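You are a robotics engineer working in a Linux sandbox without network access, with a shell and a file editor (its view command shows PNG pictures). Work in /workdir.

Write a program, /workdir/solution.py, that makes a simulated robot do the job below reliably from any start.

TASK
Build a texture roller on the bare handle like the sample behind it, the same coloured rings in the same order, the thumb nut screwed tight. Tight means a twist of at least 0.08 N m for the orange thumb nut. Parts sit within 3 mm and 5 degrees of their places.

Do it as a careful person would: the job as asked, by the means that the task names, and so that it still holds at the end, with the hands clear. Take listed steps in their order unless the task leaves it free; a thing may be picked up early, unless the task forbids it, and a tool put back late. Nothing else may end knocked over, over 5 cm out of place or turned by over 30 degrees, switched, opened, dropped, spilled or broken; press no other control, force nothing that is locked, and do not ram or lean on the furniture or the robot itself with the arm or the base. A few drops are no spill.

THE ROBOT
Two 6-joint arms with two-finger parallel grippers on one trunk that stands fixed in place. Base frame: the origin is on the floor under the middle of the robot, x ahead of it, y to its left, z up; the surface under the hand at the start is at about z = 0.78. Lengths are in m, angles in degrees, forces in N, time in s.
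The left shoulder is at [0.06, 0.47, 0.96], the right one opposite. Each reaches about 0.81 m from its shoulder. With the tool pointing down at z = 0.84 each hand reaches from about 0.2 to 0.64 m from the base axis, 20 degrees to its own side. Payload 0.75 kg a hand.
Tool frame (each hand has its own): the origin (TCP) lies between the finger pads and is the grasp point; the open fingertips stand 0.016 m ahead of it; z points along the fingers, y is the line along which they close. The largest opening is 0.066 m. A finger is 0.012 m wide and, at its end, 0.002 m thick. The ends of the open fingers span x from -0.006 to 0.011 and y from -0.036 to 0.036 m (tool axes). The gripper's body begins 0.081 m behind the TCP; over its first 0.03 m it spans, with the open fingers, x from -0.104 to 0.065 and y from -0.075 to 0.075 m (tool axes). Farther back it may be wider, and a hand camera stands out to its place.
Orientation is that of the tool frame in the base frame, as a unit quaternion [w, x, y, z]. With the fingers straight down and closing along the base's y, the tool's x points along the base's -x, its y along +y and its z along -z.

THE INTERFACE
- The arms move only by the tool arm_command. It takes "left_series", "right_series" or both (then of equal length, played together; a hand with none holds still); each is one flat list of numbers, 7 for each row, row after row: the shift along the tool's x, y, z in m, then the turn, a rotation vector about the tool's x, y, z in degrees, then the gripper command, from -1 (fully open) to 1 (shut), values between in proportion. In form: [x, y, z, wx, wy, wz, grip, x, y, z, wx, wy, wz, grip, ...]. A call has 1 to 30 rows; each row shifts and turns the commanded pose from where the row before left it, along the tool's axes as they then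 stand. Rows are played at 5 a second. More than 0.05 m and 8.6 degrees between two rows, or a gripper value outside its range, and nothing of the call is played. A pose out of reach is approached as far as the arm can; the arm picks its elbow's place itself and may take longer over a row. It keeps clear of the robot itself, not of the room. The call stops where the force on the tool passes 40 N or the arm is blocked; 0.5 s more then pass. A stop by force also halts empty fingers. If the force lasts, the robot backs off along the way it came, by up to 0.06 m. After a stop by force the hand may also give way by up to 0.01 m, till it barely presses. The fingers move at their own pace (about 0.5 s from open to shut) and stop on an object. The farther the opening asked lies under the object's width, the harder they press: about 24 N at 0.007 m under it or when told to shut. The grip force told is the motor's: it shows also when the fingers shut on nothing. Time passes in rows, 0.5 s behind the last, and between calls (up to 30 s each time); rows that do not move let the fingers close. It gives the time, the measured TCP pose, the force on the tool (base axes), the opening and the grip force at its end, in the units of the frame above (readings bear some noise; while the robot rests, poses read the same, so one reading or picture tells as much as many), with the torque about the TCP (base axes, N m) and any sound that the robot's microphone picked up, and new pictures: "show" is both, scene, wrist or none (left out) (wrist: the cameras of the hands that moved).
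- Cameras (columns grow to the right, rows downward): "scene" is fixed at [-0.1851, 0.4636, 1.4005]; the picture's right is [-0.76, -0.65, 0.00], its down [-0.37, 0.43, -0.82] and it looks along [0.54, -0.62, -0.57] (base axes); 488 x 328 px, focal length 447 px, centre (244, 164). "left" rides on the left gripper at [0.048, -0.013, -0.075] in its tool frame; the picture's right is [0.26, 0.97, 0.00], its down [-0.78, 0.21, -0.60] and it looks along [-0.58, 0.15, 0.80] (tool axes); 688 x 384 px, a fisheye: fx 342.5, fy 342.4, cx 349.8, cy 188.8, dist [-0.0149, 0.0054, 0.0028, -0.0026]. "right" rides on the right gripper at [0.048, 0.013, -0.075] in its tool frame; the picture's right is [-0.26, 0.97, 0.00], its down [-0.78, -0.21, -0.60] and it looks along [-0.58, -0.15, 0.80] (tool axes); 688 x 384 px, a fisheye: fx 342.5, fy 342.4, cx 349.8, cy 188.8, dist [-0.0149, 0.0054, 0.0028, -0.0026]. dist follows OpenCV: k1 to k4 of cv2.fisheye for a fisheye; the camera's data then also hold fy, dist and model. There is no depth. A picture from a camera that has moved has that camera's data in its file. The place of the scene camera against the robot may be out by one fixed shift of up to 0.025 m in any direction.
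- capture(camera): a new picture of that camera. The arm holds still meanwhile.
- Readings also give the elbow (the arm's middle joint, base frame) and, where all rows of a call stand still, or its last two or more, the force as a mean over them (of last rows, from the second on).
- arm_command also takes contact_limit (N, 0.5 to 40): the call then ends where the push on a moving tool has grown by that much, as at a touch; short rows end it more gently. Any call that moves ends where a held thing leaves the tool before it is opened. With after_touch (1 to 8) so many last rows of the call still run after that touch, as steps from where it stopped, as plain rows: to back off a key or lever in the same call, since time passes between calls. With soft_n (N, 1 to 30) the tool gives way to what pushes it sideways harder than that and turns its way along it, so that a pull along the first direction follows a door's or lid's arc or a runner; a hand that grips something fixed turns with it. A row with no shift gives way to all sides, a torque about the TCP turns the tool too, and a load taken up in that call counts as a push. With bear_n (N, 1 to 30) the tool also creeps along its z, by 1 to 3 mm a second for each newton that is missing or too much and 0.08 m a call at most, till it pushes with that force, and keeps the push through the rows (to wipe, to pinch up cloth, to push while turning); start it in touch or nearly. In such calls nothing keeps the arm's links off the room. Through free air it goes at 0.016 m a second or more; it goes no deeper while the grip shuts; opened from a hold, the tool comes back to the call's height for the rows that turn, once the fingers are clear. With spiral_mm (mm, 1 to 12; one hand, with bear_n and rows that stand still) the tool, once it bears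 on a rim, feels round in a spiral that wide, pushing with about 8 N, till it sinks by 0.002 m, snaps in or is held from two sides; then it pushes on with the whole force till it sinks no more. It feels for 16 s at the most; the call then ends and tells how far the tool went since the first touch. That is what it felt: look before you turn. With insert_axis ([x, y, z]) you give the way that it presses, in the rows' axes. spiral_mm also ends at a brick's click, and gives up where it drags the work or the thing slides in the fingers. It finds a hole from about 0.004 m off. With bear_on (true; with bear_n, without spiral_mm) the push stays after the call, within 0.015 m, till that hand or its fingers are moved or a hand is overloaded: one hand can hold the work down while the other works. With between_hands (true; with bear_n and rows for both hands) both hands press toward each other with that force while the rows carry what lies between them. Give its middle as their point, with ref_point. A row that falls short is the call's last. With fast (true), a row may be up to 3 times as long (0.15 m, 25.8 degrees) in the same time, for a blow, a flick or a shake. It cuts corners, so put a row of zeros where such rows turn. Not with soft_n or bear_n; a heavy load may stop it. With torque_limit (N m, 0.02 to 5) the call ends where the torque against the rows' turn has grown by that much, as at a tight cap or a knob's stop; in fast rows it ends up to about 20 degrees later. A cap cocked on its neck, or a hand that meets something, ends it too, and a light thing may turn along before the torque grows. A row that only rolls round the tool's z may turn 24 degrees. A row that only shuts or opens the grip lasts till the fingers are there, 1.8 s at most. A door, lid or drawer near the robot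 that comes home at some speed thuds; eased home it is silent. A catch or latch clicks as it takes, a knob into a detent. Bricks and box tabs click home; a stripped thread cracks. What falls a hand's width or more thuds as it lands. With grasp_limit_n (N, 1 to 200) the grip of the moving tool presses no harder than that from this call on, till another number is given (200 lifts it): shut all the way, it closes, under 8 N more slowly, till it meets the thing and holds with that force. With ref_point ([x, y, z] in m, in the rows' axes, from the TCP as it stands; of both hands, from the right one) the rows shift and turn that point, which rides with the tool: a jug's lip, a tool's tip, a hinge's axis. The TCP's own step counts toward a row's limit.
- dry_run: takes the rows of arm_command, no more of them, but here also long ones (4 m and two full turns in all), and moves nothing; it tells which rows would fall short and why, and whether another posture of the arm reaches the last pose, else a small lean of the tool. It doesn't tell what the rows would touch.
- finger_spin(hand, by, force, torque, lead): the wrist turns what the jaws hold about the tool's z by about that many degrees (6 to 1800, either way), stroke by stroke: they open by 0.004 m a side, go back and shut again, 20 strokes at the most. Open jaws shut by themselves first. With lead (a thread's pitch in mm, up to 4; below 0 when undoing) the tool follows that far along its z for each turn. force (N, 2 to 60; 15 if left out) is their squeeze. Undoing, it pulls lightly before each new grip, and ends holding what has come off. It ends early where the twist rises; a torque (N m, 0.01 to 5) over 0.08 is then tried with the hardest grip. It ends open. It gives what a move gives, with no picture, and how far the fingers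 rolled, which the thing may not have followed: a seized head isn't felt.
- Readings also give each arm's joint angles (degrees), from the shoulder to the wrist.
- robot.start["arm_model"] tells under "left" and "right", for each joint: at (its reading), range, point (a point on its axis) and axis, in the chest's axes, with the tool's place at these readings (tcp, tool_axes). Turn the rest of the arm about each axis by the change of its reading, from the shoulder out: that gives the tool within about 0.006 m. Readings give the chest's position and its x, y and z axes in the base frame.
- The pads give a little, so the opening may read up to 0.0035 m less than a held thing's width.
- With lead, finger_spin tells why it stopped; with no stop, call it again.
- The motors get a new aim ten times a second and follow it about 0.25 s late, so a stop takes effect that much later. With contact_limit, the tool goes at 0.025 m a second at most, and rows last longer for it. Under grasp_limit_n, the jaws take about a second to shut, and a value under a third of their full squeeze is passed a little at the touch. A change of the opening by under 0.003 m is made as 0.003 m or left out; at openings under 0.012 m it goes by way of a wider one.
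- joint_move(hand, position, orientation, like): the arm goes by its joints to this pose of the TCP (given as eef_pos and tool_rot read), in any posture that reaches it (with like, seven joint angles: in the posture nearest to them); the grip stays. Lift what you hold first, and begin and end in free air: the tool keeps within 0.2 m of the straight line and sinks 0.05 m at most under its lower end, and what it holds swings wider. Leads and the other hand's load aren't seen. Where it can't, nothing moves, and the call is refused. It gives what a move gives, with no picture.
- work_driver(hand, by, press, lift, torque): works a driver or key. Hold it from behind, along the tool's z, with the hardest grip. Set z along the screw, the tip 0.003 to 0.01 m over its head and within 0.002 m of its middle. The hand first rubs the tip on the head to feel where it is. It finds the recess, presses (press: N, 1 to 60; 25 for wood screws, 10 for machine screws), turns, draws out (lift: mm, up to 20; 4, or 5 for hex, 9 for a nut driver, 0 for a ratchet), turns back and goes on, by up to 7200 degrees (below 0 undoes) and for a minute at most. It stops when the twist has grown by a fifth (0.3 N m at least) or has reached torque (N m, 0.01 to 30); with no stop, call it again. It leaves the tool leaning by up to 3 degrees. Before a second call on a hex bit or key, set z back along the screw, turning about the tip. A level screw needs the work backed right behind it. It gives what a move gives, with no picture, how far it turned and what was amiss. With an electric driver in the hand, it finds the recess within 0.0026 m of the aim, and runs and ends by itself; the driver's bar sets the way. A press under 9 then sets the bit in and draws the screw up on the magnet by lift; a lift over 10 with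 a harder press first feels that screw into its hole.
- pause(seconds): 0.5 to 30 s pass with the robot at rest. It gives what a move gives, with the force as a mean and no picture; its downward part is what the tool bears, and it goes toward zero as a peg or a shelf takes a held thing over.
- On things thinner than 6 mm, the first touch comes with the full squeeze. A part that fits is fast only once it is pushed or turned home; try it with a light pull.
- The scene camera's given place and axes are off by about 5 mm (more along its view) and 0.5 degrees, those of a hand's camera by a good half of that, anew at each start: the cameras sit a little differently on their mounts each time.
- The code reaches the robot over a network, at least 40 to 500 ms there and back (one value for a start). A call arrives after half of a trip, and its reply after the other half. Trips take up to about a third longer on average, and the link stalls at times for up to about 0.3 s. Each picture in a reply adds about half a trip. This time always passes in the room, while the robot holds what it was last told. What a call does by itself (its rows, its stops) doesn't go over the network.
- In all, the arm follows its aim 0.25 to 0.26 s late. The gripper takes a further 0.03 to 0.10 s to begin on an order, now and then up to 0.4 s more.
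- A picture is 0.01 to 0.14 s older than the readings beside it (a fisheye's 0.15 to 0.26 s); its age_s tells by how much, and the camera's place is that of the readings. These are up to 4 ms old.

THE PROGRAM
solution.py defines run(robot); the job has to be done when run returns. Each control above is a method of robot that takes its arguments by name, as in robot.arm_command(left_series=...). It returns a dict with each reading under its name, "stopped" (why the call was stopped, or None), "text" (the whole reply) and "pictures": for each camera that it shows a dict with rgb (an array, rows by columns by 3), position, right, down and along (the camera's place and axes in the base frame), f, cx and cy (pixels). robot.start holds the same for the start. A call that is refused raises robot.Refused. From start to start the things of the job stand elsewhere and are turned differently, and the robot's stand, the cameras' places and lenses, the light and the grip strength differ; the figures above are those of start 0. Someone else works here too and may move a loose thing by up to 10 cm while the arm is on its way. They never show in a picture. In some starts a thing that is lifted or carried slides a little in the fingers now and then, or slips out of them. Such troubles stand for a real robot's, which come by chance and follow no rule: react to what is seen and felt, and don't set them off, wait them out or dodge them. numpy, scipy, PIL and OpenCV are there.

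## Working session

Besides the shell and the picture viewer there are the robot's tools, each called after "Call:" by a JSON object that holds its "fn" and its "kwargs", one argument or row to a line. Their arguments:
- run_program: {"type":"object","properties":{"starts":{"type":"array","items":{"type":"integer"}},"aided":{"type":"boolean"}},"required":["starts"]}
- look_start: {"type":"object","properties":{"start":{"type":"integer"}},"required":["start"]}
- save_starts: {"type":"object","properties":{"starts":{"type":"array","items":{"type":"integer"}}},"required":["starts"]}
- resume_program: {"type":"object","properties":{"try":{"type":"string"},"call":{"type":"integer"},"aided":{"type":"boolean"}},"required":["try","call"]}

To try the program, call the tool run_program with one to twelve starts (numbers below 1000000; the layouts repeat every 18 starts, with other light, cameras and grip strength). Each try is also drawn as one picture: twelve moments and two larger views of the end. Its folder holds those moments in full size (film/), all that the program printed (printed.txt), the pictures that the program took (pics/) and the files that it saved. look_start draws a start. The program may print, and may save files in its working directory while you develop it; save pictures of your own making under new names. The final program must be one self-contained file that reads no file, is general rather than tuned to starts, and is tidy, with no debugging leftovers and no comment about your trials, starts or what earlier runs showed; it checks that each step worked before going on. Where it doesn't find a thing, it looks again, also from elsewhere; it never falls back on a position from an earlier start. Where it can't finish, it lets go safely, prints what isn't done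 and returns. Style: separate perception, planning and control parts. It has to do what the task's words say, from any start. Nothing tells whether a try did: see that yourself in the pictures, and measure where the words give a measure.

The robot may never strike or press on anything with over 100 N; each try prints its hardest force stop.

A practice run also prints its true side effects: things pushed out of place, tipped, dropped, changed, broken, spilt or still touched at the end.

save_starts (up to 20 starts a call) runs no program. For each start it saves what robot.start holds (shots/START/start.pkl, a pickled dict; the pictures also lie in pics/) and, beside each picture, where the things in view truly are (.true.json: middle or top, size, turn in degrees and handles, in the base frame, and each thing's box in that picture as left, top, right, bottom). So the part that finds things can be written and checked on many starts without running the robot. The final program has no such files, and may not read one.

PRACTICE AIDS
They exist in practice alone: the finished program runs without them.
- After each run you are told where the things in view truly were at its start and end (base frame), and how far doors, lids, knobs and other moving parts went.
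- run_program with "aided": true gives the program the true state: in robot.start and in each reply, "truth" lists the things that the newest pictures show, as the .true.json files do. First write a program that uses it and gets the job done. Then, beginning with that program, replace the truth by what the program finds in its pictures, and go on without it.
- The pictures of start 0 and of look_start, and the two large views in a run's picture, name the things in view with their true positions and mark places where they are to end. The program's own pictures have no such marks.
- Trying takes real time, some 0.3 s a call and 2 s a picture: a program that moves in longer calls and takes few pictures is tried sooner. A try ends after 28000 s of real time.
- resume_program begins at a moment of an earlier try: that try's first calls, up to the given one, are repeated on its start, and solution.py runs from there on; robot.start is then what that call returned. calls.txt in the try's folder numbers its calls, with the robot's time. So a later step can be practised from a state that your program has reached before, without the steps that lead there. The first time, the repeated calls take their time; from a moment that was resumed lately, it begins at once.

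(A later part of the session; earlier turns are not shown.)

```bash
cd /workdir; cat src/7_job.py
```

```text
# ----------------------------------------------------------------------------
# The job
# ----------------------------------------------------------------------------

class Missing(Trouble):
    """Something has been looked for everywhere."""


class Job:
    SEARCH_SPOTS = np.array([(0, 170, 0), (-30, -20, 0), (-20, -290, 0), (70, -150, 0), (-90, -170, 0)]) * MM

    def __init__(self, robot):
        self.robot = robot
        self.eyes = Eyes(robot)
        self.routes = Routes(self.eyes)
        self.arms = {hand: Arm(robot, self.eyes, hand) for hand in HANDS}
        self.order = None
        self.to_do = ['read the sample', 'put on the core', 'put on the rings', 'put on the disc',
                      'put on the washer', 'put on the nut', 'tighten the nut']

    def run(self):
        try:
            self.survey()
            self.to_do.pop(0)
            for names in (['core'], self.order, ['disc'], ['washer'], ['nut']):
                for name in names:
                    self.mount(self.eyes.parts[name])
                self.to_do.pop(0)
            twist = self.tighten(self.eyes.parts['nut'])
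            print(f'The roller is built ({", ".join(self.order)}); the nut took a twist of {twist:.2f} N m.')
        except Trouble as trouble:
            print(f'Giving up, as {trouble}. Not done: {", ".join(self.to_do)}.')
        self.withdraw()

    # Getting about

    def travel(self, hand, goal):
        for other in HANDS:
            if other != hand:
                self.park(other)
        self.arms[hand].follow(self.routes.route(self.eyes.tools[hand], goal))

    def park(self, hand):
        arm, rest = self.arms[hand], self.routes.rest(hand)
        if np.linalg.norm((arm.tool.pose - rest)[:3, 3]) > 60 * MM:
            arm.follow(self.routes.route(arm.tool, rest))

    def visit(self, viewpoints):
        """Bring a camera to each of some viewpoints in turn, and give its hand."""
        for hand, T in viewpoints:
            try:
                self.travel(hand, T)
            except Trouble as trouble:
                print(f'Leaving out a view, as {trouble}.')
                continue
            if not any(part.parent is self.eyes.tools[hand] for part in self.eyes.parts.values()):
                self.arms[hand].open_to()
            yield hand

    def withdraw(self):
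        """Set down what is still held, and take both hands away."""
        steps = [partial(self.set_aside, part) for part in self.eyes.parts.values() if part.held]
        for hand, arm in self.arms.items():
            steps += [arm.open_to, partial(self.park, hand)]
        for step in steps:
            try:
                step()
            except Trouble as trouble:
                print(f'While withdrawing, {trouble}.')

    # Looking round

    def survey(self):
        """Find the fixture, learn the errors of both arms, read the sample, and see where the parts lie."""
        eyes = self.eyes
        if not any(map(eyes.find_fixture, [eyes.view(hand, self.robot.start) for hand in HANDS])):
            self.find_fixture()
        for hand, spot in (('left', self.SEARCH_SPOTS[0]), ('right', self.SEARCH_SPOTS[2])):
            self.calibrate(hand)
            if self.order is None:
                self.read_sample(hand)
            for _ in islice(self.visit(self.routes.viewpoints([transform(eyes.board.pose, spot)], hands=[hand])), 1):
                eyes.take_stock(eyes.look(hand))
        if self.order is None:
            raise Missing('the colours of the sample cannot be read')
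        for name, seat in [*SEATS.items(), *zip(self.order, RING_SEATS * MM)]:
            eyes.parts[name].seat = seat

    def find_fixture(self):
        eyes = self.eyes
        targets = [transform(eyes.label.pose, eyes.label.shape.middle)] if eyes.board.known else []
        targets += [(x, y, TABLE_HEIGHT) for y, x in product((0, 0.15, -0.15), (0.48, 0.4, 0.56))]
        for hand in self.visit(self.routes.viewpoints(targets, sight=1.5 * Routes.DOWN_SIGHT)):
            if eyes.find_fixture(eyes.view(hand)):
                return
        raise Missing('the board with the sample is nowhere in sight')

    def calibrate(self, hand):
        eyes = self.eyes
        targets = transform(eyes.board.pose, np.array([(20, -20, 0), (0, -60, 0)]) * MM)
        for _ in self.visit(self.routes.viewpoints(targets, sight=1.15 * Routes.DOWN_SIGHT, hands=[hand])):
            view = eyes.view(hand)
            if eyes.recognise_fixture(view):
                eyes.take_stock(view)
                return
        raise Missing(f'the {hand} camera does not recognise the board')

    def read_sample(self, hand):
        """Read the sample's colours till two views agree."""
        eyes, readings = self.eyes, []
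        middle = transform(eyes.sample.pose, eyes.sample.shape.middle)
        targets = [middle, middle + 25 * MM * UP]
        for _ in self.visit(self.routes.viewpoints(targets, sight=Routes.SIDE_SIGHT, hands=[hand])):
            view = eyes.look(hand)
            order = eyes.read_rings(view)
            eyes.take_stock(view)
            if order and order in readings:
                self.order, eyes.sample.shape = order, sample_shape(order)
                return
            readings.append(order)

    def search(self, part):
        """Look round from several sides: first for what is plain to see, at last also for the doubtful."""
        eyes = self.eyes
        spots = list(self.SEARCH_SPOTS)
        if part.last_place is not None:
            spots = sorted(spots + [part.last_place * [1, 1, 0]], key=lambda at: np.linalg.norm(at - part.last_place))
        for yaw, least in ((0, Eyes.PLAIN), (50, Eyes.PLAIN), (-50, Eyes.SURE), (0, Eyes.SURE)):
            for hand in self.visit(self.routes.viewpoints(transform(eyes.board.pose, spots), [yaw])):
                if eyes.find(eyes.look(hand), part, least) and self.confirm(part, least):
                    return
            if least == Eyes.SURE:
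                part.ruled_out.clear()
        raise Missing(f'the {part.name} is nowhere in sight')

    def confirm(self, part, least):
        """Whether a part that has just been found shows at the same place from another side."""
        before = part.within(self.eyes.board)[:3, 3]
        views = self.routes.viewpoints([part.pose[:3, 3]], yaws=(35, -35, 0))
        for hand in islice(self.visit(views), 1):
            seen = self.eyes.watch(hand, part, least)
            if not seen or np.linalg.norm(part.within(self.eyes.board)[:3, 3] - before) > 8 * MM:
                self.eyes.lose(part)
        return part.known

    # Mounting a part

    def mount(self, part):
        """Bring a part home on the axle, from wherever it is and whatever happens to it on the way."""
        picks = deliveries = 0
        for _ in range(30):
            if self.is_home(part):
                return
            with self.surviving():
                self.check_grip(part)
                if not part.known:
                    self.search(part)
                elif picks == 3 and not part.held:
                    picks = 0
                    self.eyes.lose(part)
                    part.ruled_out.append(part.last_place)
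                elif not part.held:
                    picks, deliveries = picks + 1, 0
                    self.pick(part)
                else:
                    picks, deliveries = 0, deliveries + 1
                    if deliveries > 1:
                        self.lift_and_look(part)
                    (self.deliver if deliveries <= 3 else self.set_aside)(part)
        raise Trouble(f'the {part.name} does not go on')

    @contextmanager
    def surviving(self):
        """A step that may go wrong without ending the job."""
        try:
            yield
        except Missing:
            raise
        except Trouble as trouble:
            print(f'Trying again, as {trouble}.')
            if isinstance(trouble, Shifted):
                self.find_fixture()

    def is_home(self, part):
        if part.parent is not self.eyes.handle:
            return False
        return part.relative[2, 3] < part.seat + part.kind.thread + 1.8 * MM and tilt(part.relative) < 6 * DEG

    def check_grip(self, part):
        """Forget a part that has left the fingers."""
        arm = self.arms[part.parent.hand] if part.held else None
        if arm and not arm.holds(part.kind.width):
            print(f'The {part.name} has slipped out of the fingers.')
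            self.eyes.lose(part)
            arm.open_to(part.kind.opening)

    def lift_and_look(self, part):
        tool = part.parent
        lowest = transform(part.within(self.eyes.board), part.shape.points)[:, 2].min()
        self.arms[tool.hand].follow(self.routes.rise(tool, max(AXLE_TOP + 20 * MM - lowest, 0.0)))
        self.eyes.level_handle()
        self.eyes.watch(tool.hand, part)

    def pick(self, part):
        eyes, kind = self.eyes, part.kind
        hold = Handling(eyes, part).hold()
        for _ in range(3):
            arm = self.arms[hold.hand]
            arm.open_to(kind.opening)
            hover = raised(part.pose @ hold.grip, 45 * MM)
            self.travel(hold.hand, hover)
            if not eyes.watch(hold.hand, part):
                raise Trouble(f'the {part.name} is no longer where it was')
            hold = Handling(eyes, part).hold(near=arm.tool)
            if hold.hand == arm.hand and self.is_above(arm.tool, part.pose @ hold.grip, 25 * DEG):
                break
        else:
            raise Trouble(f'the {part.name} looks different from each side')
        if self.is_home(part):
            return
        self.take(arm, part, part.pose @ hold.grip)

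    @staticmethod
    def is_above(tool, goal, most_turn):
        d = difference(goal, tool.pose)
        return np.hypot(*d[:2]) < 25 * MM and np.linalg.norm(d[3:]) < most_turn

    def take(self, arm, part, goal):
        """Come down on a part from just above it, and grip it."""
        eyes, kind = self.eyes, part.kind
        clear = max(transform(part.pose, part.shape.points)[:, 2]) + 6 * MM - transform(goal, FINGERTIP)[2]
        arm.shift(raised(goal, clear + 6 * MM))
        before = part.pose
        change = (part.pose - before)[:3] if eyes.watch(arm.hand, part) else np.ones((3, 4))
        if np.linalg.norm(change[:, 3]) > 6 * MM or np.linalg.norm(change[:, 2]) > 10 * DEG:
            raise Trouble(f'the {part.name} has moved')
        goal = pose(change[:, 3]) @ goal
        try:
            arm.settle(raised(goal, clear), aside=2 * MM, above=np.inf, below=4 * MM)
            arm.shift(raised(goal, 4 * MM))
            arm.settle(goal, aside=1.3 * MM, above=0.7 * MM, below=3 * MM, slack=2 * MM)
        except HeldUp:
            eyes.snags += [transform(arm.tool.pose, finger_points(FINGERTIP, side, kind.opening)) for side in (-1, 1)]
            raise
        arm.shut()
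        if not arm.holds(kind.width):
            arm.open_to(kind.opening)
            raise Trouble(f'the fingers missed the {part.name}')
        local = part.within(arm.tool)
        local[1, 3] -= transform(local, UP * kind.waist)[1]
        part.put(arm.tool, local, eyes.IN_HAND)

    def deliver(self, part):
        """Carry a held part to the axle or to a free spot, and put it there."""
        placement = Handling(self.eyes, part).placement(part.parent.hand, inverse(part.relative))
        if placement is None:
            raise Trouble(f'the {part.name} sits badly in the fingers')
        if placement.base is self.eyes.handle:
            self.thread_on(part, placement.place)
        else:
            self.set_down(part, placement.place)

    def set_aside(self, part):
        handling, hand = Handling(self.eyes, part), part.parent.hand
        self.set_down(part, (handling.on_board(hand, inverse(part.relative)) or handling.as_it_hangs(hand)).place)

    def set_down(self, part, place):
        eyes, arm = self.eyes, self.arms[part.parent.hand]

        def goal(height):
            return raised(Handling(eyes, part).off_floor(eyes.board.pose @ place @ inverse(part.relative)), height)

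        self.travel(arm.hand, goal(25 * MM))
        eyes.watch(arm.hand, part)
        if not self.is_above(arm.tool, goal(0), 12 * DEG):
            raise Trouble(f'the {part.name} has swung in the fingers')
        arm.settle(goal(15 * MM), aside=3 * MM, above=np.inf, below=6 * MM)
        arm.shift(goal(6 * MM))
        arm.settle(goal(0), aside=3 * MM, above=0.8 * MM, below=np.inf, slack=8 * MM)
        x, y, _ = part.within(eyes.board)[:3, 3]
        arm.open_to(part.kind.opening)
        part.put(eyes.board, pose((x, y, place[2, 3]), place[:3, :3]), spread(2, 0.5, 0.5, 3))

    def thread_on(self, part, place):
        """Line a held part up over the axle, lower it till the axle guides it, and let it slide home."""
        eyes, arm, kind = self.eyes, self.arms[part.parent.hand], part.kind
        yaw, hover = heading(place), AXLE_TOP + Handling.HOVER

        def goal(height):
            now = heading(part.within(eyes.handle))
            keyed = kind.square and part.name != 'core'
            wanted = now + wrap(heading(eyes.parts['core'].relative) - now, np.pi / 2) if keyed else now
            return eyes.handle.pose @ upright(0, 0, height, wanted) @ inverse(part.relative)

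        def check():
            if not eyes.watch(arm.hand, part):
                raise Trouble(f'the {part.name} cannot be seen in the fingers')
            return part.within(eyes.handle)

        self.travel(arm.hand, eyes.handle.pose @ upright(0, 0, hover + 14 * MM, yaw) @ inverse(part.relative))
        if tilt(check()) > 20 * DEG:
            raise Trouble(f'the {part.name} has swung in the fingers')
        arm.shift(goal(hover + 4 * MM))
        for _ in range(3):
            arm.settle(goal(hover), part.relative[:3, 3], aside=0.8 * MM, above=1.5 * MM, below=4 * MM)
            now = check()
            if np.hypot(*now[:2, 3]) < 1.5 * MM and tilt(now) < 3 * DEG:
                break
        arm.settle(goal(kind.let_go), part.relative[:3, 3], aside=1.0 * MM, above=0.5 * MM, below=np.inf)
        eyes.watch(arm.hand, part)
        now = part.within(eyes.handle)
        highest = min(kind.let_go + 3 * MM, AXLE_TOP - 2.2 * MM)
        if np.hypot(*now[:2, 3]) > 3 * MM or now[2, 3] > highest or tilt(now) > 10 * DEG:
            raise Trouble(f'the {part.name} has not gone over the axle')
        arm.open_to(kind.opening)
        part.put(eyes.handle, upright(0, 0, part.seat + kind.thread, heading(now)), spread(0.5, 1, 1, 4))
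        arm.follow(self.routes.rise(arm.tool, 30 * MM))
        eyes.level_handle()
        for other in eyes.parts.values():
            if other.parent is eyes.handle:
                other.loosen(spread(0.2, 0.05, 0.1, 3 if other.kind.square else 0))
        eyes.watch(arm.hand, part)

    # The nut

    def tighten(self, nut):
        for _ in range(4):
            self.mount(nut)
            with self.surviving():
                return self.screw_down(nut)
        raise Trouble('the nut does not get tight')

    def screw_down(self, nut):
        """Run the nut down stroke by stroke, then turn it home in small steps. Returns the twist that it took."""
        position = transform(nut.pose, UP * 19 * MM)
        arm = max(self.arms.values(), key=lambda each: each.tool.bend(hand_pose(position)))
        goal = self.routes.spinner(arm.tool, position)
        if goal is None:
            raise Trouble('no hand reaches the nut from straight above')
        arm.open_to(nut.kind.opening)
        self.travel(arm.hand, raised(goal, 30 * MM))
        self.watch_nut(arm, nut)
        arm.shift(raised(self.nut_grip(arm, nut, 0), 8 * MM))
        snug = False
        for _ in range(20):
            self.watch_nut(arm, nut)
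            point = np.array([3.0 if snug else 0.5, 0, 0]) * MM
            with self.gripping(arm, nut, point):
                if not snug:
                    snug = bool(arm.roll(-2 * Routes.WOUND_BACK, 10 * DEG, torque_limit=0.06))
                elif self.turn_home(arm, point):
                    twist = arm.tool.twist
                    break
                else:
                    snug = False
            arm.roll(Routes.WOUND_BACK - arm.rolled, 20 * DEG)
        else:
            raise Trouble('the nut does not get tight')
        self.watch_nut(arm, nut)
        if nut.relative[2, 3] > nut.seat + 2.5 * MM:
            raise Trouble('the nut has jammed above its seat')
        return twist

    @contextmanager
    def gripping(self, arm, nut, point):
        """Hold the nut at a point of the tool, bearing down so that the loose handle stays in its cleats."""
        arm.settle(self.nut_grip(arm, nut, point[0]), aside=0.7 * MM, above=1.5 * MM, below=4.5 * MM)
        try:
            arm.shut()
            if not arm.holds(nut.kind.width):
                raise Trouble('the fingers missed the nut')
            arm.bear_down(5 * MM)
            yield
            arm.bear_down(-Arm.SAG)
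        finally:
            arm.open_to(nut.kind.opening)

    def watch_nut(self, arm, nut):
        self.eyes.level_handle()
        if not self.eyes.watch(arm.hand, nut) or not self.is_home(nut):
            raise Trouble('the nut has come off')

    def nut_grip(self, arm, nut, offset):
        """The tool upright over the nut at its present yaw, with the nut so far along its x."""
        position = transform(self.eyes.handle.pose, UP * (nut.relative[2, 3] + 19 * MM))
        return hand_pose(position, heading(arm.tool.pose) + np.pi) @ pose((-offset, 0, 0))

    @staticmethod
    def turn_home(arm, point):
        """Turn on in small steps till the nut is at its stop. Returns whether it got there."""
        firm = 0
        for _ in range(36):
            arm.turn_about(point, 3 * DEG)
            firm = firm + 1 if arm.tool.twist > 0.12 else 0
            if arm.tool.twist > 0.23 or firm > 10:
                return True
        return False


def run(robot):
    Job(robot).run()
```

```bash
cd /workdir; cat src/4_finding.py; sed -n 140,155p src/3_perception.py; cat build.py; cat dev.py | head -150
```

```text
# ----------------------------------------------------------------------------
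# Perception: finding things and keeping track of them
# ----------------------------------------------------------------------------

class Shifted(Trouble):
    """The board does not show where it should."""


class Guess(NamedTuple):
    shape: Shape
    parent: object
    local: np.ndarray
    deviation: np.ndarray


class Part(Frame):
    """A loose part. Its parent is the board while it lies about, a tool while it is held, else the handle."""

    def __init__(self, scene, name):
        self.kind = KINDS[name]
        super().__init__(scene, name, self.kind.shapes[0])
        self.seat = None
        self.last_place = None
        self.ruled_out = []   # places where it has seemed to be, and could not be taken
        self.pedestals = [np.array(spot) * MM for owner, (spot, _) in PEDESTALS.items() if owner == name]

    @property
    def held(self):
        return isinstance(self.parent, ToolFrame)

    def adopt(self, guess):
        self.shape = guess.shape
        self.put(guess.parent, guess.local, guess.deviation)

    def rolled(self, R):
        """Its pose under its parent after a turn about its middle, in its own axes."""
        return self.relative @ pose(self.shape.middle, R) @ pose(-self.shape.middle)

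    def turned(self, parent, local, deviation):
        """Guesses at a pose: with either face up and at every yaw, where that shows."""
        yaws = np.arange(-45, 45, 7.5) * DEG if self.kind.square else [0.0]
        return [Guess(shape, parent, local @ upright(0, 0, 0, yaw), deviation)
                for shape, yaw in product(self.kind.shapes, yaws)]


class Eyes:
    """Keeps the scene up to date from the readings and from the cameras of both hands."""

    CELL = 3 * MM
    LIKELY, SURE, PLAIN = 0.45, 0.66, 0.8
    IN_HAND = np.r_[np.array([0.8, 0.6, 0.6]) * MM, np.array([1.0, 1.5, 3.0]) * DEG]
    SLID = np.r_[np.array([4.0, 1.0, 4.0]) * MM, np.array([3.0, 6.0, 6.0]) * DEG]

    def __init__(self, robot):
        self.robot = robot
        self.scene = scene = Scene()
        self.tools, self.cameras, self.unfitted = {}, {}, set(HANDS)
        for hand in HANDS:
            tool = self.tools[hand] = ToolFrame(scene, Chain(robot.start, hand), robot.start)
            data = robot.start['pictures'][hand]
            camera = pose(data['position'], nearest_rotation(np.c_[data['right'], data['down'], data['along']]))
            self.cameras[hand] = Frame(scene, 'camera')
            self.cameras[hand].put(tool, inverse(tool.read_pose) @ camera, spread(2, 4, 0.3, 0.3))
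        self.board = scene.add(Frame(scene, 'board', board_shape()))
        self.label = scene.add(Frame(scene, 'label', label_shape()))
        self.sample = scene.add(Frame(scene, 'sample', sample_shape([])))
        self.handle = scene.add(Frame(scene, 'handle', handle_shape()))
        self.fixture = [self.board, self.label, self.sample, self.handle]
        self.parts = {name: scene.add(Part(scene, name)) for name in KINDS}
        self.snags = []   # places where a finger has met something unseen

    def follow(self, reading):
        for tool in self.tools.values():
            tool.follow(reading)

    def view(self, hand, reply=None):
        """A new picture of a hand's camera, or the one that came with a reply."""
        reply = reply or self.robot.capture(camera=hand)
        view = View(self.scene, self.cameras[hand], Picture(reply['pictures'][hand]))
        opening = self.tools[hand].opening
        if hand in self.unfitted and opening > 60 * MM and view.fit_fingers(opening):
            self.unfitted.remove(hand)
        view.hide_fingers(opening)
        return view

    def look(self, hand, without=None):
        """Take a picture and fit the scene to it; parts that are not where they lay are forgotten."""
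        view, saved = self.view(hand), self.scene.save()
        while True:
            things = [thing for thing in self.scene.solids() if thing is not without]
            view.fit(things)
            if view.agreement(things) < 0.25:
                self.scene.restore(saved)
                return view
            looks = {thing: view.colour_likeness(thing) for thing in things if self.lies_about(thing)}
            gone = [part for part, likeness in looks.items() if likeness is not None and likeness < 0.27]
            if not gone:
                return view
            self.scene.restore(saved)
            for part in gone:
                self.lose(part)

    def lies_about(self, thing):
        return isinstance(thing, Part) and thing.parent is self.board

    def lose(self, part):
        if part.known:
            part.last_place = part.within(self.board)[:3, 3]
        part.forget()

    def level_handle(self):
        """After a touch the board may have crept, and the handle stands flat again within its cleats."""
        T = self.handle.relative
        self.board.loosen(spread(0.4, 0, 0, 0.08))
        self.handle.put(self.board, upright(T[0, 3], T[1, 3], 0, heading(T)), spread(0.8, 0.2, 0.15, 0.4))

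    # The fixture

    def find_fixture(self, view):
        """Find the board by its white label, and check it by the sample and the handle beside that."""
        scene, fixture = self.scene, self.fixture
        saved, former = scene.save(), [(thing.parent, thing.local) for thing in fixture]
        self.board.forget()
        for place in self.label_places(view):
            self.board.put(None, place @ upright(*np.multiply(LABEL_SPOT, -MM), 0), spread(40, 8, 0.1, 8))
            self.label.put(self.board, np.eye(4), spread(0.05, 0.05, 0.01, 0.01))
            self.sample.put(self.board, upright(*np.multiply(SAMPLE_SPOT, MM), 0), spread(0.7, 0.2, 0.2, 1))
            self.handle.put(self.board, upright(*np.multiply(AXLE_SPOT, MM), 0), spread(0.7, 0.2, 0.2, 0.4))
            view.fit(fixture, self.label, 10)
            if self.shows_fixture(view) and view.agreement([self.sample]) > 0.55:
                return True
            scene.restore(saved)
        for thing, place in zip(fixture, former):
            thing.parent, thing.local = place
        return False

    def recognise_fixture(self, view):
        """Fit a first picture of the other hand, whose errors are still unknown, to the fixture."""
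        saved = self.scene.save()
        for first in (self.label, self.sample):
            view.fit(self.fixture, first, 120)
            if self.shows_fixture(view):
                return True
            self.scene.restore(saved)
        return False

    def shows_fixture(self, view):
        return view.agreement([self.label]) > 0.65 and view.agreement([self.board, self.handle]) > 0.35

    def misses_fixture(self, view):
        """Whether much of the fixture should be in the picture, and is not."""
        expected = sum(outline.weights.sum() for outline in view.outlines(self.fixture))
        return expected > 80 and view.agreement(self.fixture) < 0.25

    def label_places(self, view):
        x, y = np.meshgrid(np.arange(0.15, 0.8, self.CELL), np.arange(-0.5, 0.5, self.CELL), indexing='ij')
        world = np.dstack([x, y, np.full_like(x, TABLE_HEIGHT + BOARD_THICKNESS * MM)])
        plan = view.plan_of('white', world)
        cells = np.moveaxis(np.mgrid[-22:23, -22:23], 0, -1) * self.CELL / MM
        yaws, scores = np.arange(-90, 90, 5) * DEG, []
        for yaw in yaws:
            outside = (np.abs(cells @ rotation(UP * yaw)[:2, :2]) - np.array(LABEL_SIZE) / 2).max(-1)
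            scores.append(stands_out(plan, outside < 0, (outside > 2) & (outside < 12)))
        return [upright(*world[row, column], yaws[k] + flip)
                for k, row, column in peaks(np.array(scores), 0.2, 10, 4) for flip in (0, np.pi)]

    def read_rings(self, view):
        """The colours of the sample's rings, bottom first; None if any is in doubt."""
        eye = view.camera.within(self.sample)[:3, 3]
        angles = np.arctan2(eye[1], eye[0]) + np.linspace(-0.8, 0.8, 15)
        order = []
        for seat in RING_SEATS:
            wall = [(23.3 * np.cos(a), 23.3 * np.sin(a), seat + z) for a, z in product(angles, (4.5, 6.5, 8.5))]
            world = transform(self.sample.pose, np.array(wall) * MM)
            pixels = view.pixels(world[view.sees(world)])
            if len(pixels) < 20:
                return None
            votes = {colour: (view.picture.likeness(pixels, colour) > 0.5).mean() for colour in RING_OUTLINES}
            order.append(max(votes, key=votes.get))
            if votes[order[-1]] < max(0.5, 0.7 * sum(votes.values())):
                return None
        return order if len(set(order)) == len(order) else None

    # Loose parts

    def take_stock(self, view):
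        """Look for the parts whose places are unknown; those with a pedestal only there."""
        for name in (*RING_OUTLINES, 'nut', 'disc', 'washer', 'core'):
            part = self.parts[name]
            if not part.known:
                places = part.pedestals or self.likely_places(view, part)
                self.choose(view, part, [self.standing(part, place) for place in places], self.SURE)

    def find(self, view, part, least):
        """Search the whole picture for a part, in any attitude."""
        self.lose(part)
        places = part.pedestals + self.likely_places(view, part)
        about = (guesses(part, at) for guesses, at in product((self.standing, self.toppled, self.propped), places))
        return self.choose(view, part, chain(self.on_axle(part), about), least, 0.1)

    def watch(self, hand, part, least=LIKELY):
        """Take a picture and measure a part anew. Returns whether it is still near where it was."""
        view = self.look(hand, without=part)
        if self.misses_fixture(view):
            raise Shifted('the board is not where it was')
        parent, local = part.parent, part.relative
        if part.held:
            former = Guess(part.shape, parent, local, self.IN_HAND)
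            seen = self.choose(view, part, self.in_hand(part), least, 0.2)
            if not seen:
                part.adopt(former)
            return seen
        if parent is self.handle:
            return self.choose(view, part, self.on_axle(part), least, 0.1)
        groups = [self.standing(part, local[:3, 3], heading(local))] if lean(local) < 30 * DEG else []
        seen = self.choose(view, part, groups + self.rocked(part), least, 0.2)
        if seen:
            self.take_stock(view)
        return seen

    def choose(self, view, part, groups, least, margin=0.03):
        """Fit the most promising guesses of each group, and keep the best that the picture bears out.

        A later group has to beat an earlier one by the margin, a share of that one's belief.
        """
        scene, best = self.scene, None
        self.lose(part)
        saved = scene.save()
        for guesses in groups:
            least = best[0] * (1 + margin) if best else least
            if least > 1.05:
                break
            ratings = [self.rate(view, part, guess) for guess in guesses]
            for index in np.argsort(ratings)[::-1][:2]:
                if ratings[index] > -0.12:
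                    guess = self.try_out(view, part, guesses[index])
                    belief = self.belief(view, part)
                    if belief > least and self.can_be_there(part):
                        best, least = (belief, guess, scene.save()), belief + 0.02
                    scene.restore(saved)
        part.forget()
        if best:
            part.adopt(best[1])
            scene.restore(best[2])
        return part.known

    def try_out(self, view, part, guess):
        """Fit a guess, turned over if the picture shows the other face. Returns the guess that was fitted."""
        saved = self.scene.save()
        part.adopt(guess)
        view.fit([part])
        if part.kind.capped and view.shows_other_face(part):
            guess = guess._replace(local=part.rolled(DOWNWARD))
            self.scene.restore(saved)
            part.adopt(guess)
            view.fit([part])
        return guess

    def rate(self, view, part, guess):
        part.adopt(guess)
        outlines = view.outlines([part])
        return outlines[0].slide(outlines[0].play(self.scene.cov)[1], 45)[0] if outlines else -1.0

    @staticmethod
    def belief(view, part):
        """How well the picture bears out a part's pose: near 1 for a good fit."""
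        outlines = view.outlines([part])
        if not outlines:
            return 0.0
        edges = (outlines[0].agreement() - 0.6 / np.sqrt(outlines[0].weights.sum())) / part.kind.crispness
        likeness = view.colour_likeness(part)
        if likeness is None:
            return edges - (0.15 if part.kind.colour and not part.held else 0.0)
        return edges - 3 * max(0.0, 0.42 - likeness)

    def can_be_there(self, part):
        """A part that lies about is neither within another thing, nor on the pedestal of another part."""
        if not self.lies_about(part):
            return True
        middle, points = (transform(part.relative, each) for each in (part.shape.middle, part.shape.points))
        pedestals = [spot for other in self.parts.values() if other is not part for spot in other.pedestals]
        if any(np.linalg.norm(spot[:2] - middle[:2]) < 7 * MM for spot in pedestals + part.ruled_out):
            return False
        gaps = [prism.distances(transform(self.board.within(other), points))
                for other in self.scene.solids() if other is not part for prism in other.shape.prisms]
        return np.min(gaps + [points[:, 2] - floor_height(points, -3 * MM)]) > -2.5 * MM

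    def likely_places(self, view, part):
        """Places on the board or the table where a patch of the part's colour, or else a circle of its size, shows."""
        cell = self.CELL if part.kind.colour else 1 * MM
        x, y = np.meshgrid(np.arange(-0.17, 0.2, cell), np.arange(-0.56, 0.32, cell), indexing='ij')
        places = np.dstack([x, y, floor_height(np.dstack([x, y]))])
        world = transform(self.board.pose, places + UP * min(part.shape.height, 7 * MM))
        radius = part.shape.width / 2 / cell
        if part.kind.colour:
            radii = np.hypot(*np.mgrid[-14:15, -14:15]) / radius
            scores = stands_out(view.plan_of(part.kind.colour, world), radii < 1, (radii > 1.1) & (radii < 1.7))
        else:
            scores = view.circles_in(world, radius) - 0.15
        return [places[peak] for peak in peaks(scores, 0.15, int(24 * MM / cell), 6)]

    def standing(self, part, place, yaw=0.0):
        """Guesses of a part that stands near a place, on its pedestal if there is one."""
        heights = np.unique([floor_height(place, margin) for margin in (-12 * MM, 12 * MM)])
        if any(np.linalg.norm(place[:2] - spot) < 9 * MM for spot in part.pedestals):
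            heights = [PEDESTAL_HEIGHT * MM]
        return [guess for z in heights
                for guess in part.turned(self.board, upright(*place[:2], z, yaw), spread(3.5, 0.5, 0.5, 4))]

    def toppled(self, part, place):
        """Guesses of a part that lies on its side near a place."""
        if part.kind.lying is None:
            return []
        rest = part.shape.rested(rotation((0, part.kind.lying, 0)))
        return [Guess(part.shape, self.board, upright(*place[:2], floor_height(place), yaw) @ rest, spread(8, 1, 2, 6))
                for yaw in np.arange(0, 360, 10) * DEG]

    def propped(self, part, place):
        """Guesses of a part that leans on something low near a place, or lies on top of it."""
        return [guess for lift in (5 * MM, 13 * MM) for guess in part.turned(
            self.board, upright(*place[:2], floor_height(place) + lift), spread(7, 3, 10, 4))]

    def rocked(self, part):
        """Guesses of a part that is not flat on the floor: first about as it was, then leaning otherwise."""
        return [[Guess(part.shape, self.board, part.rolled(rotation(turn)), spread(3, 3, 6, 4)) for turn in turns]
                for turns in ([np.zeros(3)], np.c_[circle(2, 8), np.zeros(8)] * 18 * DEG)]

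    def on_axle(self, part):
        """Guesses of a part on the axle: first home, then stuck on the way."""
        if part.seat is None:
            return []
        home = part.seat + part.kind.thread + 1 * MM
        kinds = [(np.arange(part.seat, home, 3 * MM), spread(0.7, 1.5 if part.kind.thread else 0.4, 1.5, 4)),
                 (np.arange(home + 2 * MM, AXLE_TOP + 2 * MM, 3 * MM), spread(0.7, 1.5, 3, 4))]
        return [[guess for height in heights for guess in part.turned(self.handle, upright(0, 0, height), deviation)]
                for heights, deviation in kinds]

    def in_hand(self, part):
        """Guesses of a held part: first as it was, then slid or swung between the fingers."""
        tool, local = part.parent, part.relative
        from_tips = pose(-FINGERTIP) @ local
        swung = [[Guess(part.shape, tool, pose(FINGERTIP, rotation((0, angle, 0))) @ from_tips, self.SLID)
                  for angle in np.array(angles) * DEG] for angles in ((0, -10, 10), (-30, -20, 20, 30))]
        return [part.turned(tool, local, self.IN_HAND), *swung]
        return (runs[best + 2] + fine) * found, distinct[each, best] * found


# ----------------------------------------------------------------------------
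# Perception: the frames of the scene and their joint estimate
# ----------------------------------------------------------------------------

def spread(sideways, vertical, tilt, yaw):
    """Standard deviations of a pose, from mm and degrees."""
    return np.array([sideways * MM] * 2 + [vertical * MM] + [tilt * DEG] * 2 + [yaw * DEG])


class Frame:
    """A pose under a parent frame; six numbers of the scene's state correct it."""

    def __init__(self, scene, name, shape=None):
import glob,sys
if sys.argv[1]=='final':
    open('/workdir/solution.py','w').write(''.join(open(f).read() for f in sorted(glob.glob('/workdir/src/[1-9]_*.py'))))
else:
    open('/workdir/solution.py','w').write("import os,sys\nos.environ['OMP_NUM_THREADS']='1'\nsys.path.insert(0,'/workdir')\nimport hooks\ndef run(robot):\n    hooks.main(robot%s)\n"%''.join(','+a for a in sys.argv[2:]))
import glob,pickle,time,json
for f in sorted(glob.glob("/workdir/src/[1-9]_*.py")): exec(compile(open(f).read(),f,"exec"))
np.set_printoptions(linewidth=200,suppress=True,precision=2)
def overlay(view,things=None,scale=2,gamma=.7):
    im=cv2.resize(((view.picture.rgb[...,::-1]/255)**gamma*255).astype(np.uint8),None,fx=scale,fy=scale,interpolation=cv2.INTER_CUBIC)
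    for o in view.outlines(things or view.scene.solids()):
        px=o.project()[0]
        for u,v in (px+.5)*scale-.5: cv2.circle(im,(int(u*8),int(v*8)),int(4*scale),(255,255,0),-1,cv2.LINE_AA,3)
        cv2.putText(im,'%s %.2f'%(getattr(o.thing,'name',''),o.agreement()),tuple(int(x) for x in px.mean(0)*scale),0,.5,(255,0,255),1,cv2.LINE_AA)
    return im
def colourmap(pic):
    px=np.dstack(np.meshgrid(np.arange(688),np.arange(384)));L=np.dstack([pic.likeness(px,c) for c in COLOURS])
    pal=np.array(list(COLOURS.values()),np.uint8)[:,::-1];return (pal[L.argmax(-1)]*(.4+.6*pic.clear[...,None])).astype(np.uint8)
def truth_of(s):
    tr={}
    for f in glob.glob(f'/workdir/shots/{s}/pics/*.true.json'):
        j=json.load(open(f))
        for t in (j if isinstance(j,list) else j.get('things',j)): tr[t['name']]=t
    return tr
TN=dict(core='square core',disc='white end disc',washer='steel washer',nut='orange thumb nut',**{c:c+' texture ring' for c in RING_OUTLINES})
ORDER=['blue','yellow','red','green','black']
```

```bash
cd /workdir; ls runs/033_start95 | head -50; cat hooks.py | head -120; cat lg
```

```text
calls.txt
film
film.png
job_black_233.pkl
job_blue_74.pkl
job_core_14.pkl
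job_disc_268.pkl
job_green_179.pkl
job_nut_377.pkl
job_red_148.pkl
job_washer_327.pkl
job_yellow_108.pkl
log.txt
o0000_fixleft.jpg
o0003_fixleft.jpg
o0003_stock.jpg
o0005_stock.jpg
o0007_stock.jpg
o0009_stock.jpg
o0012_fixright.jpg
o0012_stock.jpg
o0014_stock.jpg
o0017_core.jpg
o0017_stock.jpg
o0019_core.jpg
o0019_stock.jpg
o0030_find.jpg
o0032_core.jpg
o0032_stock.jpg
o0035_core.jpg
o0035_stock.jpg
o0037_core.jpg
o0037_stock.jpg
o0045_core.jpg
o0054_core.jpg
o0054_stock.jpg
o0056_core.jpg
o0056_stock.jpg
o0061_core.jpg
o0065_core.jpg
o0071_core.jpg
o0074_core.jpg
o0077_blue.jpg
o0077_stock.jpg
o0079_blue.jpg
o0079_stock.jpg
o0085_blue.jpg
o0089_blue.jpg
o0105_blue.jpg
o0108_blue.jpg
import dev,builtins,os,io,traceback,functools
from dev import *
cv2.setNumThreads(1)
class Pk(pickle.Pickler):
    def persistent_id(s,o):
        if isinstance(o,Proxy): return ('robot',)
        if isinstance(o,Kind): return ('kind',[n for n,k in KINDS.items() if k is o][0])
        if isinstance(o,Shape):
            for n,k in KINDS.items():
                for i,sh in enumerate(k.shapes):
                    if sh is o: return ('shape',n,i)
            n=len(o.prisms);return ('fix','handle' if o.height>.1 and o.width>.1 else 'sample0' if n==4 else {1:'label',8:'sample'}.get(n,'board'))
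class Upk(pickle.Unpickler):
    def persistent_load(s,p):
        if p[0]=='robot': return S.robot
        if p[0]=='kind': return KINDS[p[1]]
        if p[0]=='shape': return KINDS[p[1]].shapes[p[2]]
        return dict(label=label_shape,sample0=lambda:sample_shape([]),sample=lambda:sample_shape(ORDER),handle=handle_shape,board=board_shape)[p[1]]()
def dump(o,f): Pk(open(f,'wb')).dump(o)
def load(f):
    o=Upk(open(f,'rb')).load();E=o[0] if isinstance(o,tuple) else o.eyes
    E.fixture=[E.board,E.label,E.sample,E.handle];E.snags=getattr(E,'snags',[])
    for n,p in E.parts.items(): p.pedestals=Part(Scene(),n).pedestals;p.ruled_out=getattr(p,'ruled_out',[])
    return o
class S: robot=None;log=None;depth=0;n=0;t=0;truth={};nv=0;job=None;view=None;t0=time.process_time();last=None
def log(*a): builtins.print('%4d %5.0f %s'%(S.n,S.t,'  '*S.depth),*a,file=S.log,flush=True)
def say(*a): log('PRINT',*a);builtins.print(S.n,*a)
class Proxy:
    def __init__(s,r): s.r=r;s.start=r.start;s.Refused=r.Refused
    def took(s,r):
        S.n+=1;S.t=r.get('time_s',S.t)
        if 'time_s' in r: S.last=r
        for t in r.get('truth') or []: S.truth[t['name']]=dict(t,n=S.n)
        if r.get('stopped'): log('STOP',r['stopped'])
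        for l in r['text'].split('\n'):
            if 'sound' in l.lower() or 'heard' in l.lower() or 'short' in l.lower(): log('TEXT',l[:200])
        return r
    def arm_command(s,**k): return s.took(s.r.arm_command(**k))
    def capture(s,**k): return s.took(s.r.capture(**k))
    def pause(s,**k): return s.took(s.r.pause(**k))
def tr(name):
    t=S.truth.get(TN.get(name,name));b=S.truth.get('roller board')
    if not t or not b: return ''
    return 'TRUE%s %s z%s yaw%s tilt%s'%('' if t['n']==S.n else '(old)',((np.array(t['centre'])-b['centre'])[:2]*1000).round(),((np.array(t['foot_top_z'])-.789)*1000).round(),t['yaw'],t['tilt'])
def est(p):
    if not p.known: return p.name+' unknown'
    E=S.job.eyes;T=p.within(E.board);H=p.within(E.handle)
    s='%s[%s] %s z%.1f yaw%.0f tilt%.1f'%(p.name,p.parent.hand if p.held else p.parent.name,(transform(T,p.shape.middle)[:2]*1000).round(1),T[2,3]*1000,heading(T)/DEG,np.arccos(T[2,2])/DEG)
    if np.hypot(*H[:2,3])<.02: s+=' axle%s'%(H[:2,3]*1000).round(1)
    if p.held: s+=' inhand%s'%(p.relative[:3,3]*1000).round(1)
    return s
def fmt(a):
    if isinstance(a,Part): return a.name
    if isinstance(a,Arm): return a.hand
    if isinstance(a,np.ndarray) and a.shape==(4,4): return '%s yaw%.0f lean%.0f'%((a[:3,3]*1000).round(),wrap(heading(a)+np.pi*(a[2,2]<0))/DEG,lean(a)/DEG)
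    if isinstance(a,(str,bool,int,float,list)) or a is None: return str(a)
    return ''
def shot(tag,view=None):
    view=view or S.view;cv2.imwrite('o%04d_%s.jpg'%(S.n,tag),overlay(view,scale=1.5),[1,80])
def hook(cls,name,after=None,before=None,quiet=False):
    f=getattr(cls,name);static=isinstance(cls.__dict__[name],staticmethod)
    @functools.wraps(f)
    def g(*a,**k):
        if not quiet: log(name,*map(fmt,a[0 if static else 1:]))
        if before: before(*a,**k)
        S.depth+=1;n=S.n
        try:
            r=f(*a,**k)
            if after: S.n0=n;after(r,*a,**k)
            return r
        finally: S.depth-=1
    setattr(cls,name,staticmethod(g) if static else g)
def install():
    dev.print=say
    def keep(j,part): dump(j,'job_%s_%d.pkl'%(part.name,S.n))
    for n in 'survey find_fixture calibrate read_sample search confirm pick take deliver set_aside set_down thread_on withdraw travel lift_and_look screw_down'.split(): hook(Job,n)
    hook(Job,'mount',before=keep,after=lambda r,j,p:log('MOUNTED',est(p),tr(p.name),'cpu %.0f'%(time.process_time()-S.t0)));hook(Job,'tighten',before=keep)
    def viewed(r,E,hand,reply=None): S.view=r;dump((E,hand,r.picture.rgb.astype(np.uint8),r.picture.focal,r.picture.centre,r.picture.bend,S.truth),'view_%04d_%s.pkl'%(S.n,hand))
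    hook(Eyes,'view',quiet=True,after=viewed)
    def watched(r,E,hand,part,*a):
        log('watch',r,est(part),'b%.2f'%(E.belief(S.view,part) if part.known else 0),'fix%.2f'%S.view.agreement([E.board,E.label,E.sample,E.handle]),tr(part.name));shot(part.name)
    hook(Eyes,'watch',quiet=True,after=watched)
    hook(Eyes,'find',quiet=True,after=lambda r,E,v,p,l:(log('find',r,est(p),'b%.2f'%(E.belief(v,p) if r else 0),tr(p.name)),shot('find')))
    for n in ('find_fixture','recognise_fixture'): hook(Eyes,n,quiet=True,after=lambda r,E,v,n=n:(log(n,r,v.camera.parent.hand,(E.board.pose[:3,3]*1000).round() if E.board.known else '',v.camera.parent.error/DEG),shot('fix'+v.camera.parent.hand,v)))
    hook(Eyes,'take_stock',quiet=True,after=lambda r,E,v:(log('stock',*[n for n,p in E.parts.items() if p.known],'fix%.2f'%v.agreement([E.board,E.label,E.sample,E.handle])),shot('stock',v)))
    hook(Eyes,'read_rings',quiet=True,after=lambda r,*a:log('rings',r))
    hook(Handling,'hold',quiet=True,after=lambda r,H,near=None:log('hold %.1f'%r.cost,r.hand,fmt(H.part.pose@r.grip),'->',(lambda p:'%.1f %s %s tool %s'%(p.cost,p.base.name,fmt(p.place),fmt(p.base.pose@p.place@r.grip)))(H.placement(r.hand,r.grip))))
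    def settled(r,A,goal,point=FINGERTIP,**k): log('settled %d'%(S.n-S.n0),((transform(A.tool.pose,point)-transform(goal,point))*1000).round(1),'lag',((A.command-A.tool.read_pose)[:3,3]*1000).round(1),'q',(A.tool.joints/DEG).round())
    def pre(A,goal,point=FINGERTIP,**k): S.goal=goal,point;S.trace=[]
    hook(Arm,'settle',quiet=True,after=lambda *a,**k:(settled(*a,**k),setattr(S,'goal',None)),before=pre)
    def played(r,A,*a):
        if S.goal:
            goal,point=S.goal;builtins.print(S.n,A.hand,((transform(A.tool.pose,point)-transform(goal,point))*1000).round(1),'lag',((A.command-A.tool.read_pose)[:3,3]*1000).round(1),'F',S.last[A.hand+'_force'],file=S.steps,flush=True)
    S.goal=None;S.steps=open('steps.txt','w');hook(Arm,'play',quiet=True,after=played)
    hook(Arm,'bear_down',quiet=True,before=lambda A,d:log('bear %.0f at'%(d*1000),(transform(inverse(S.job.eyes.handle.pose),A.tool.pose[:3,3])*1000).round(1),'lag',((A.command-A.tool.read_pose)[:3,3]*1000).round(1)))
    hook(Arm,'shut',quiet=True,after=lambda r,A:log('shut %.1f'%(A.tool.opening*1000)))
    hook(Arm,'roll',quiet=True,after=lambda r,A,*a,**k:log('rolled to %.0f twist %.2f'%(A.rolled/DEG,A.tool.twist)))
    hook(Arm,'turn_about',quiet=True,after=lambda r,A,*a,**k:log('turned to %.0f twist %.2f w %.1f'%(A.rolled/DEG,A.tool.twist,A.tool.opening*1000)))
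def load_view(f):
    E,hand,rgb,focal,centre,bend,S.truth=load(f)
    v=View(E.scene,E.cameras[hand],Picture(dict(rgb=rgb,f=focal[0],fy=focal[1],cx=centre[0],cy=centre[1],dist=bend[:-1][::-1])));v.hide_fingers(E.tools[hand].opening)
    class J: eyes=E
    S.job=J;S.view=v;E.view=lambda h,reply=None:v
    return E,hand,v
def install_drops(names,seed,share):
    rng=np.random.default_rng(seed);todo={n:rng.uniform(*share) for n in names.split()};f=Arm.follow
    def follow(A,legs):
        p=next((p for p in A.eyes.parts.values() if p.parent is A.tool and p.name in todo),None)
        if p is None or len(legs)<3: return f(A,legs)
        way=sum(legs,[]);k=1+int(todo.pop(p.name)*len(way));f(A,[way[:k]]);log('PRINT DROP',est(p));A.open_to();A.shut()
        raise Trouble('practice drop')
    Arm.follow=follow
def install_bias(names,seed,size):
    rng=np.random.default_rng(seed);todo=set(names.split());f=Arm.settle
    def settle(A,goal,point=FINGERTIP,**k):
        p=next((p for p in A.eyes.parts.values() if p.parent is A.tool and p.name in todo),None)
        if p is not None and point is not FINGERTIP and k.get('below')==np.inf:
            todo.remove(p.name);a=rng.uniform(0,6.28);d=rng.uniform(*size)*MM*np.array([np.cos(a),np.sin(a),0]);goal=pose(d)@goal;log('PRINT BIAS',p.name,d*1000)
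        return f(A,goal,point,**k)
    Arm.settle=settle
#!/bin/bash
# lg run from to : compact log
awk -v a=${2:-0} -v b=${3:-99999} '$1>=a && $1<=b' /workdir/runs/$1*/log.txt | sed -E 's/ +/ /g; s/\[ /[/g; s/\.( |\])/\1/g; s/ lag .*q / q/' | grep -vE "${4:- (take|deliver|thread_on|mount|stock) }" | cut -d' ' -f2,4- | cut -c1-200
```

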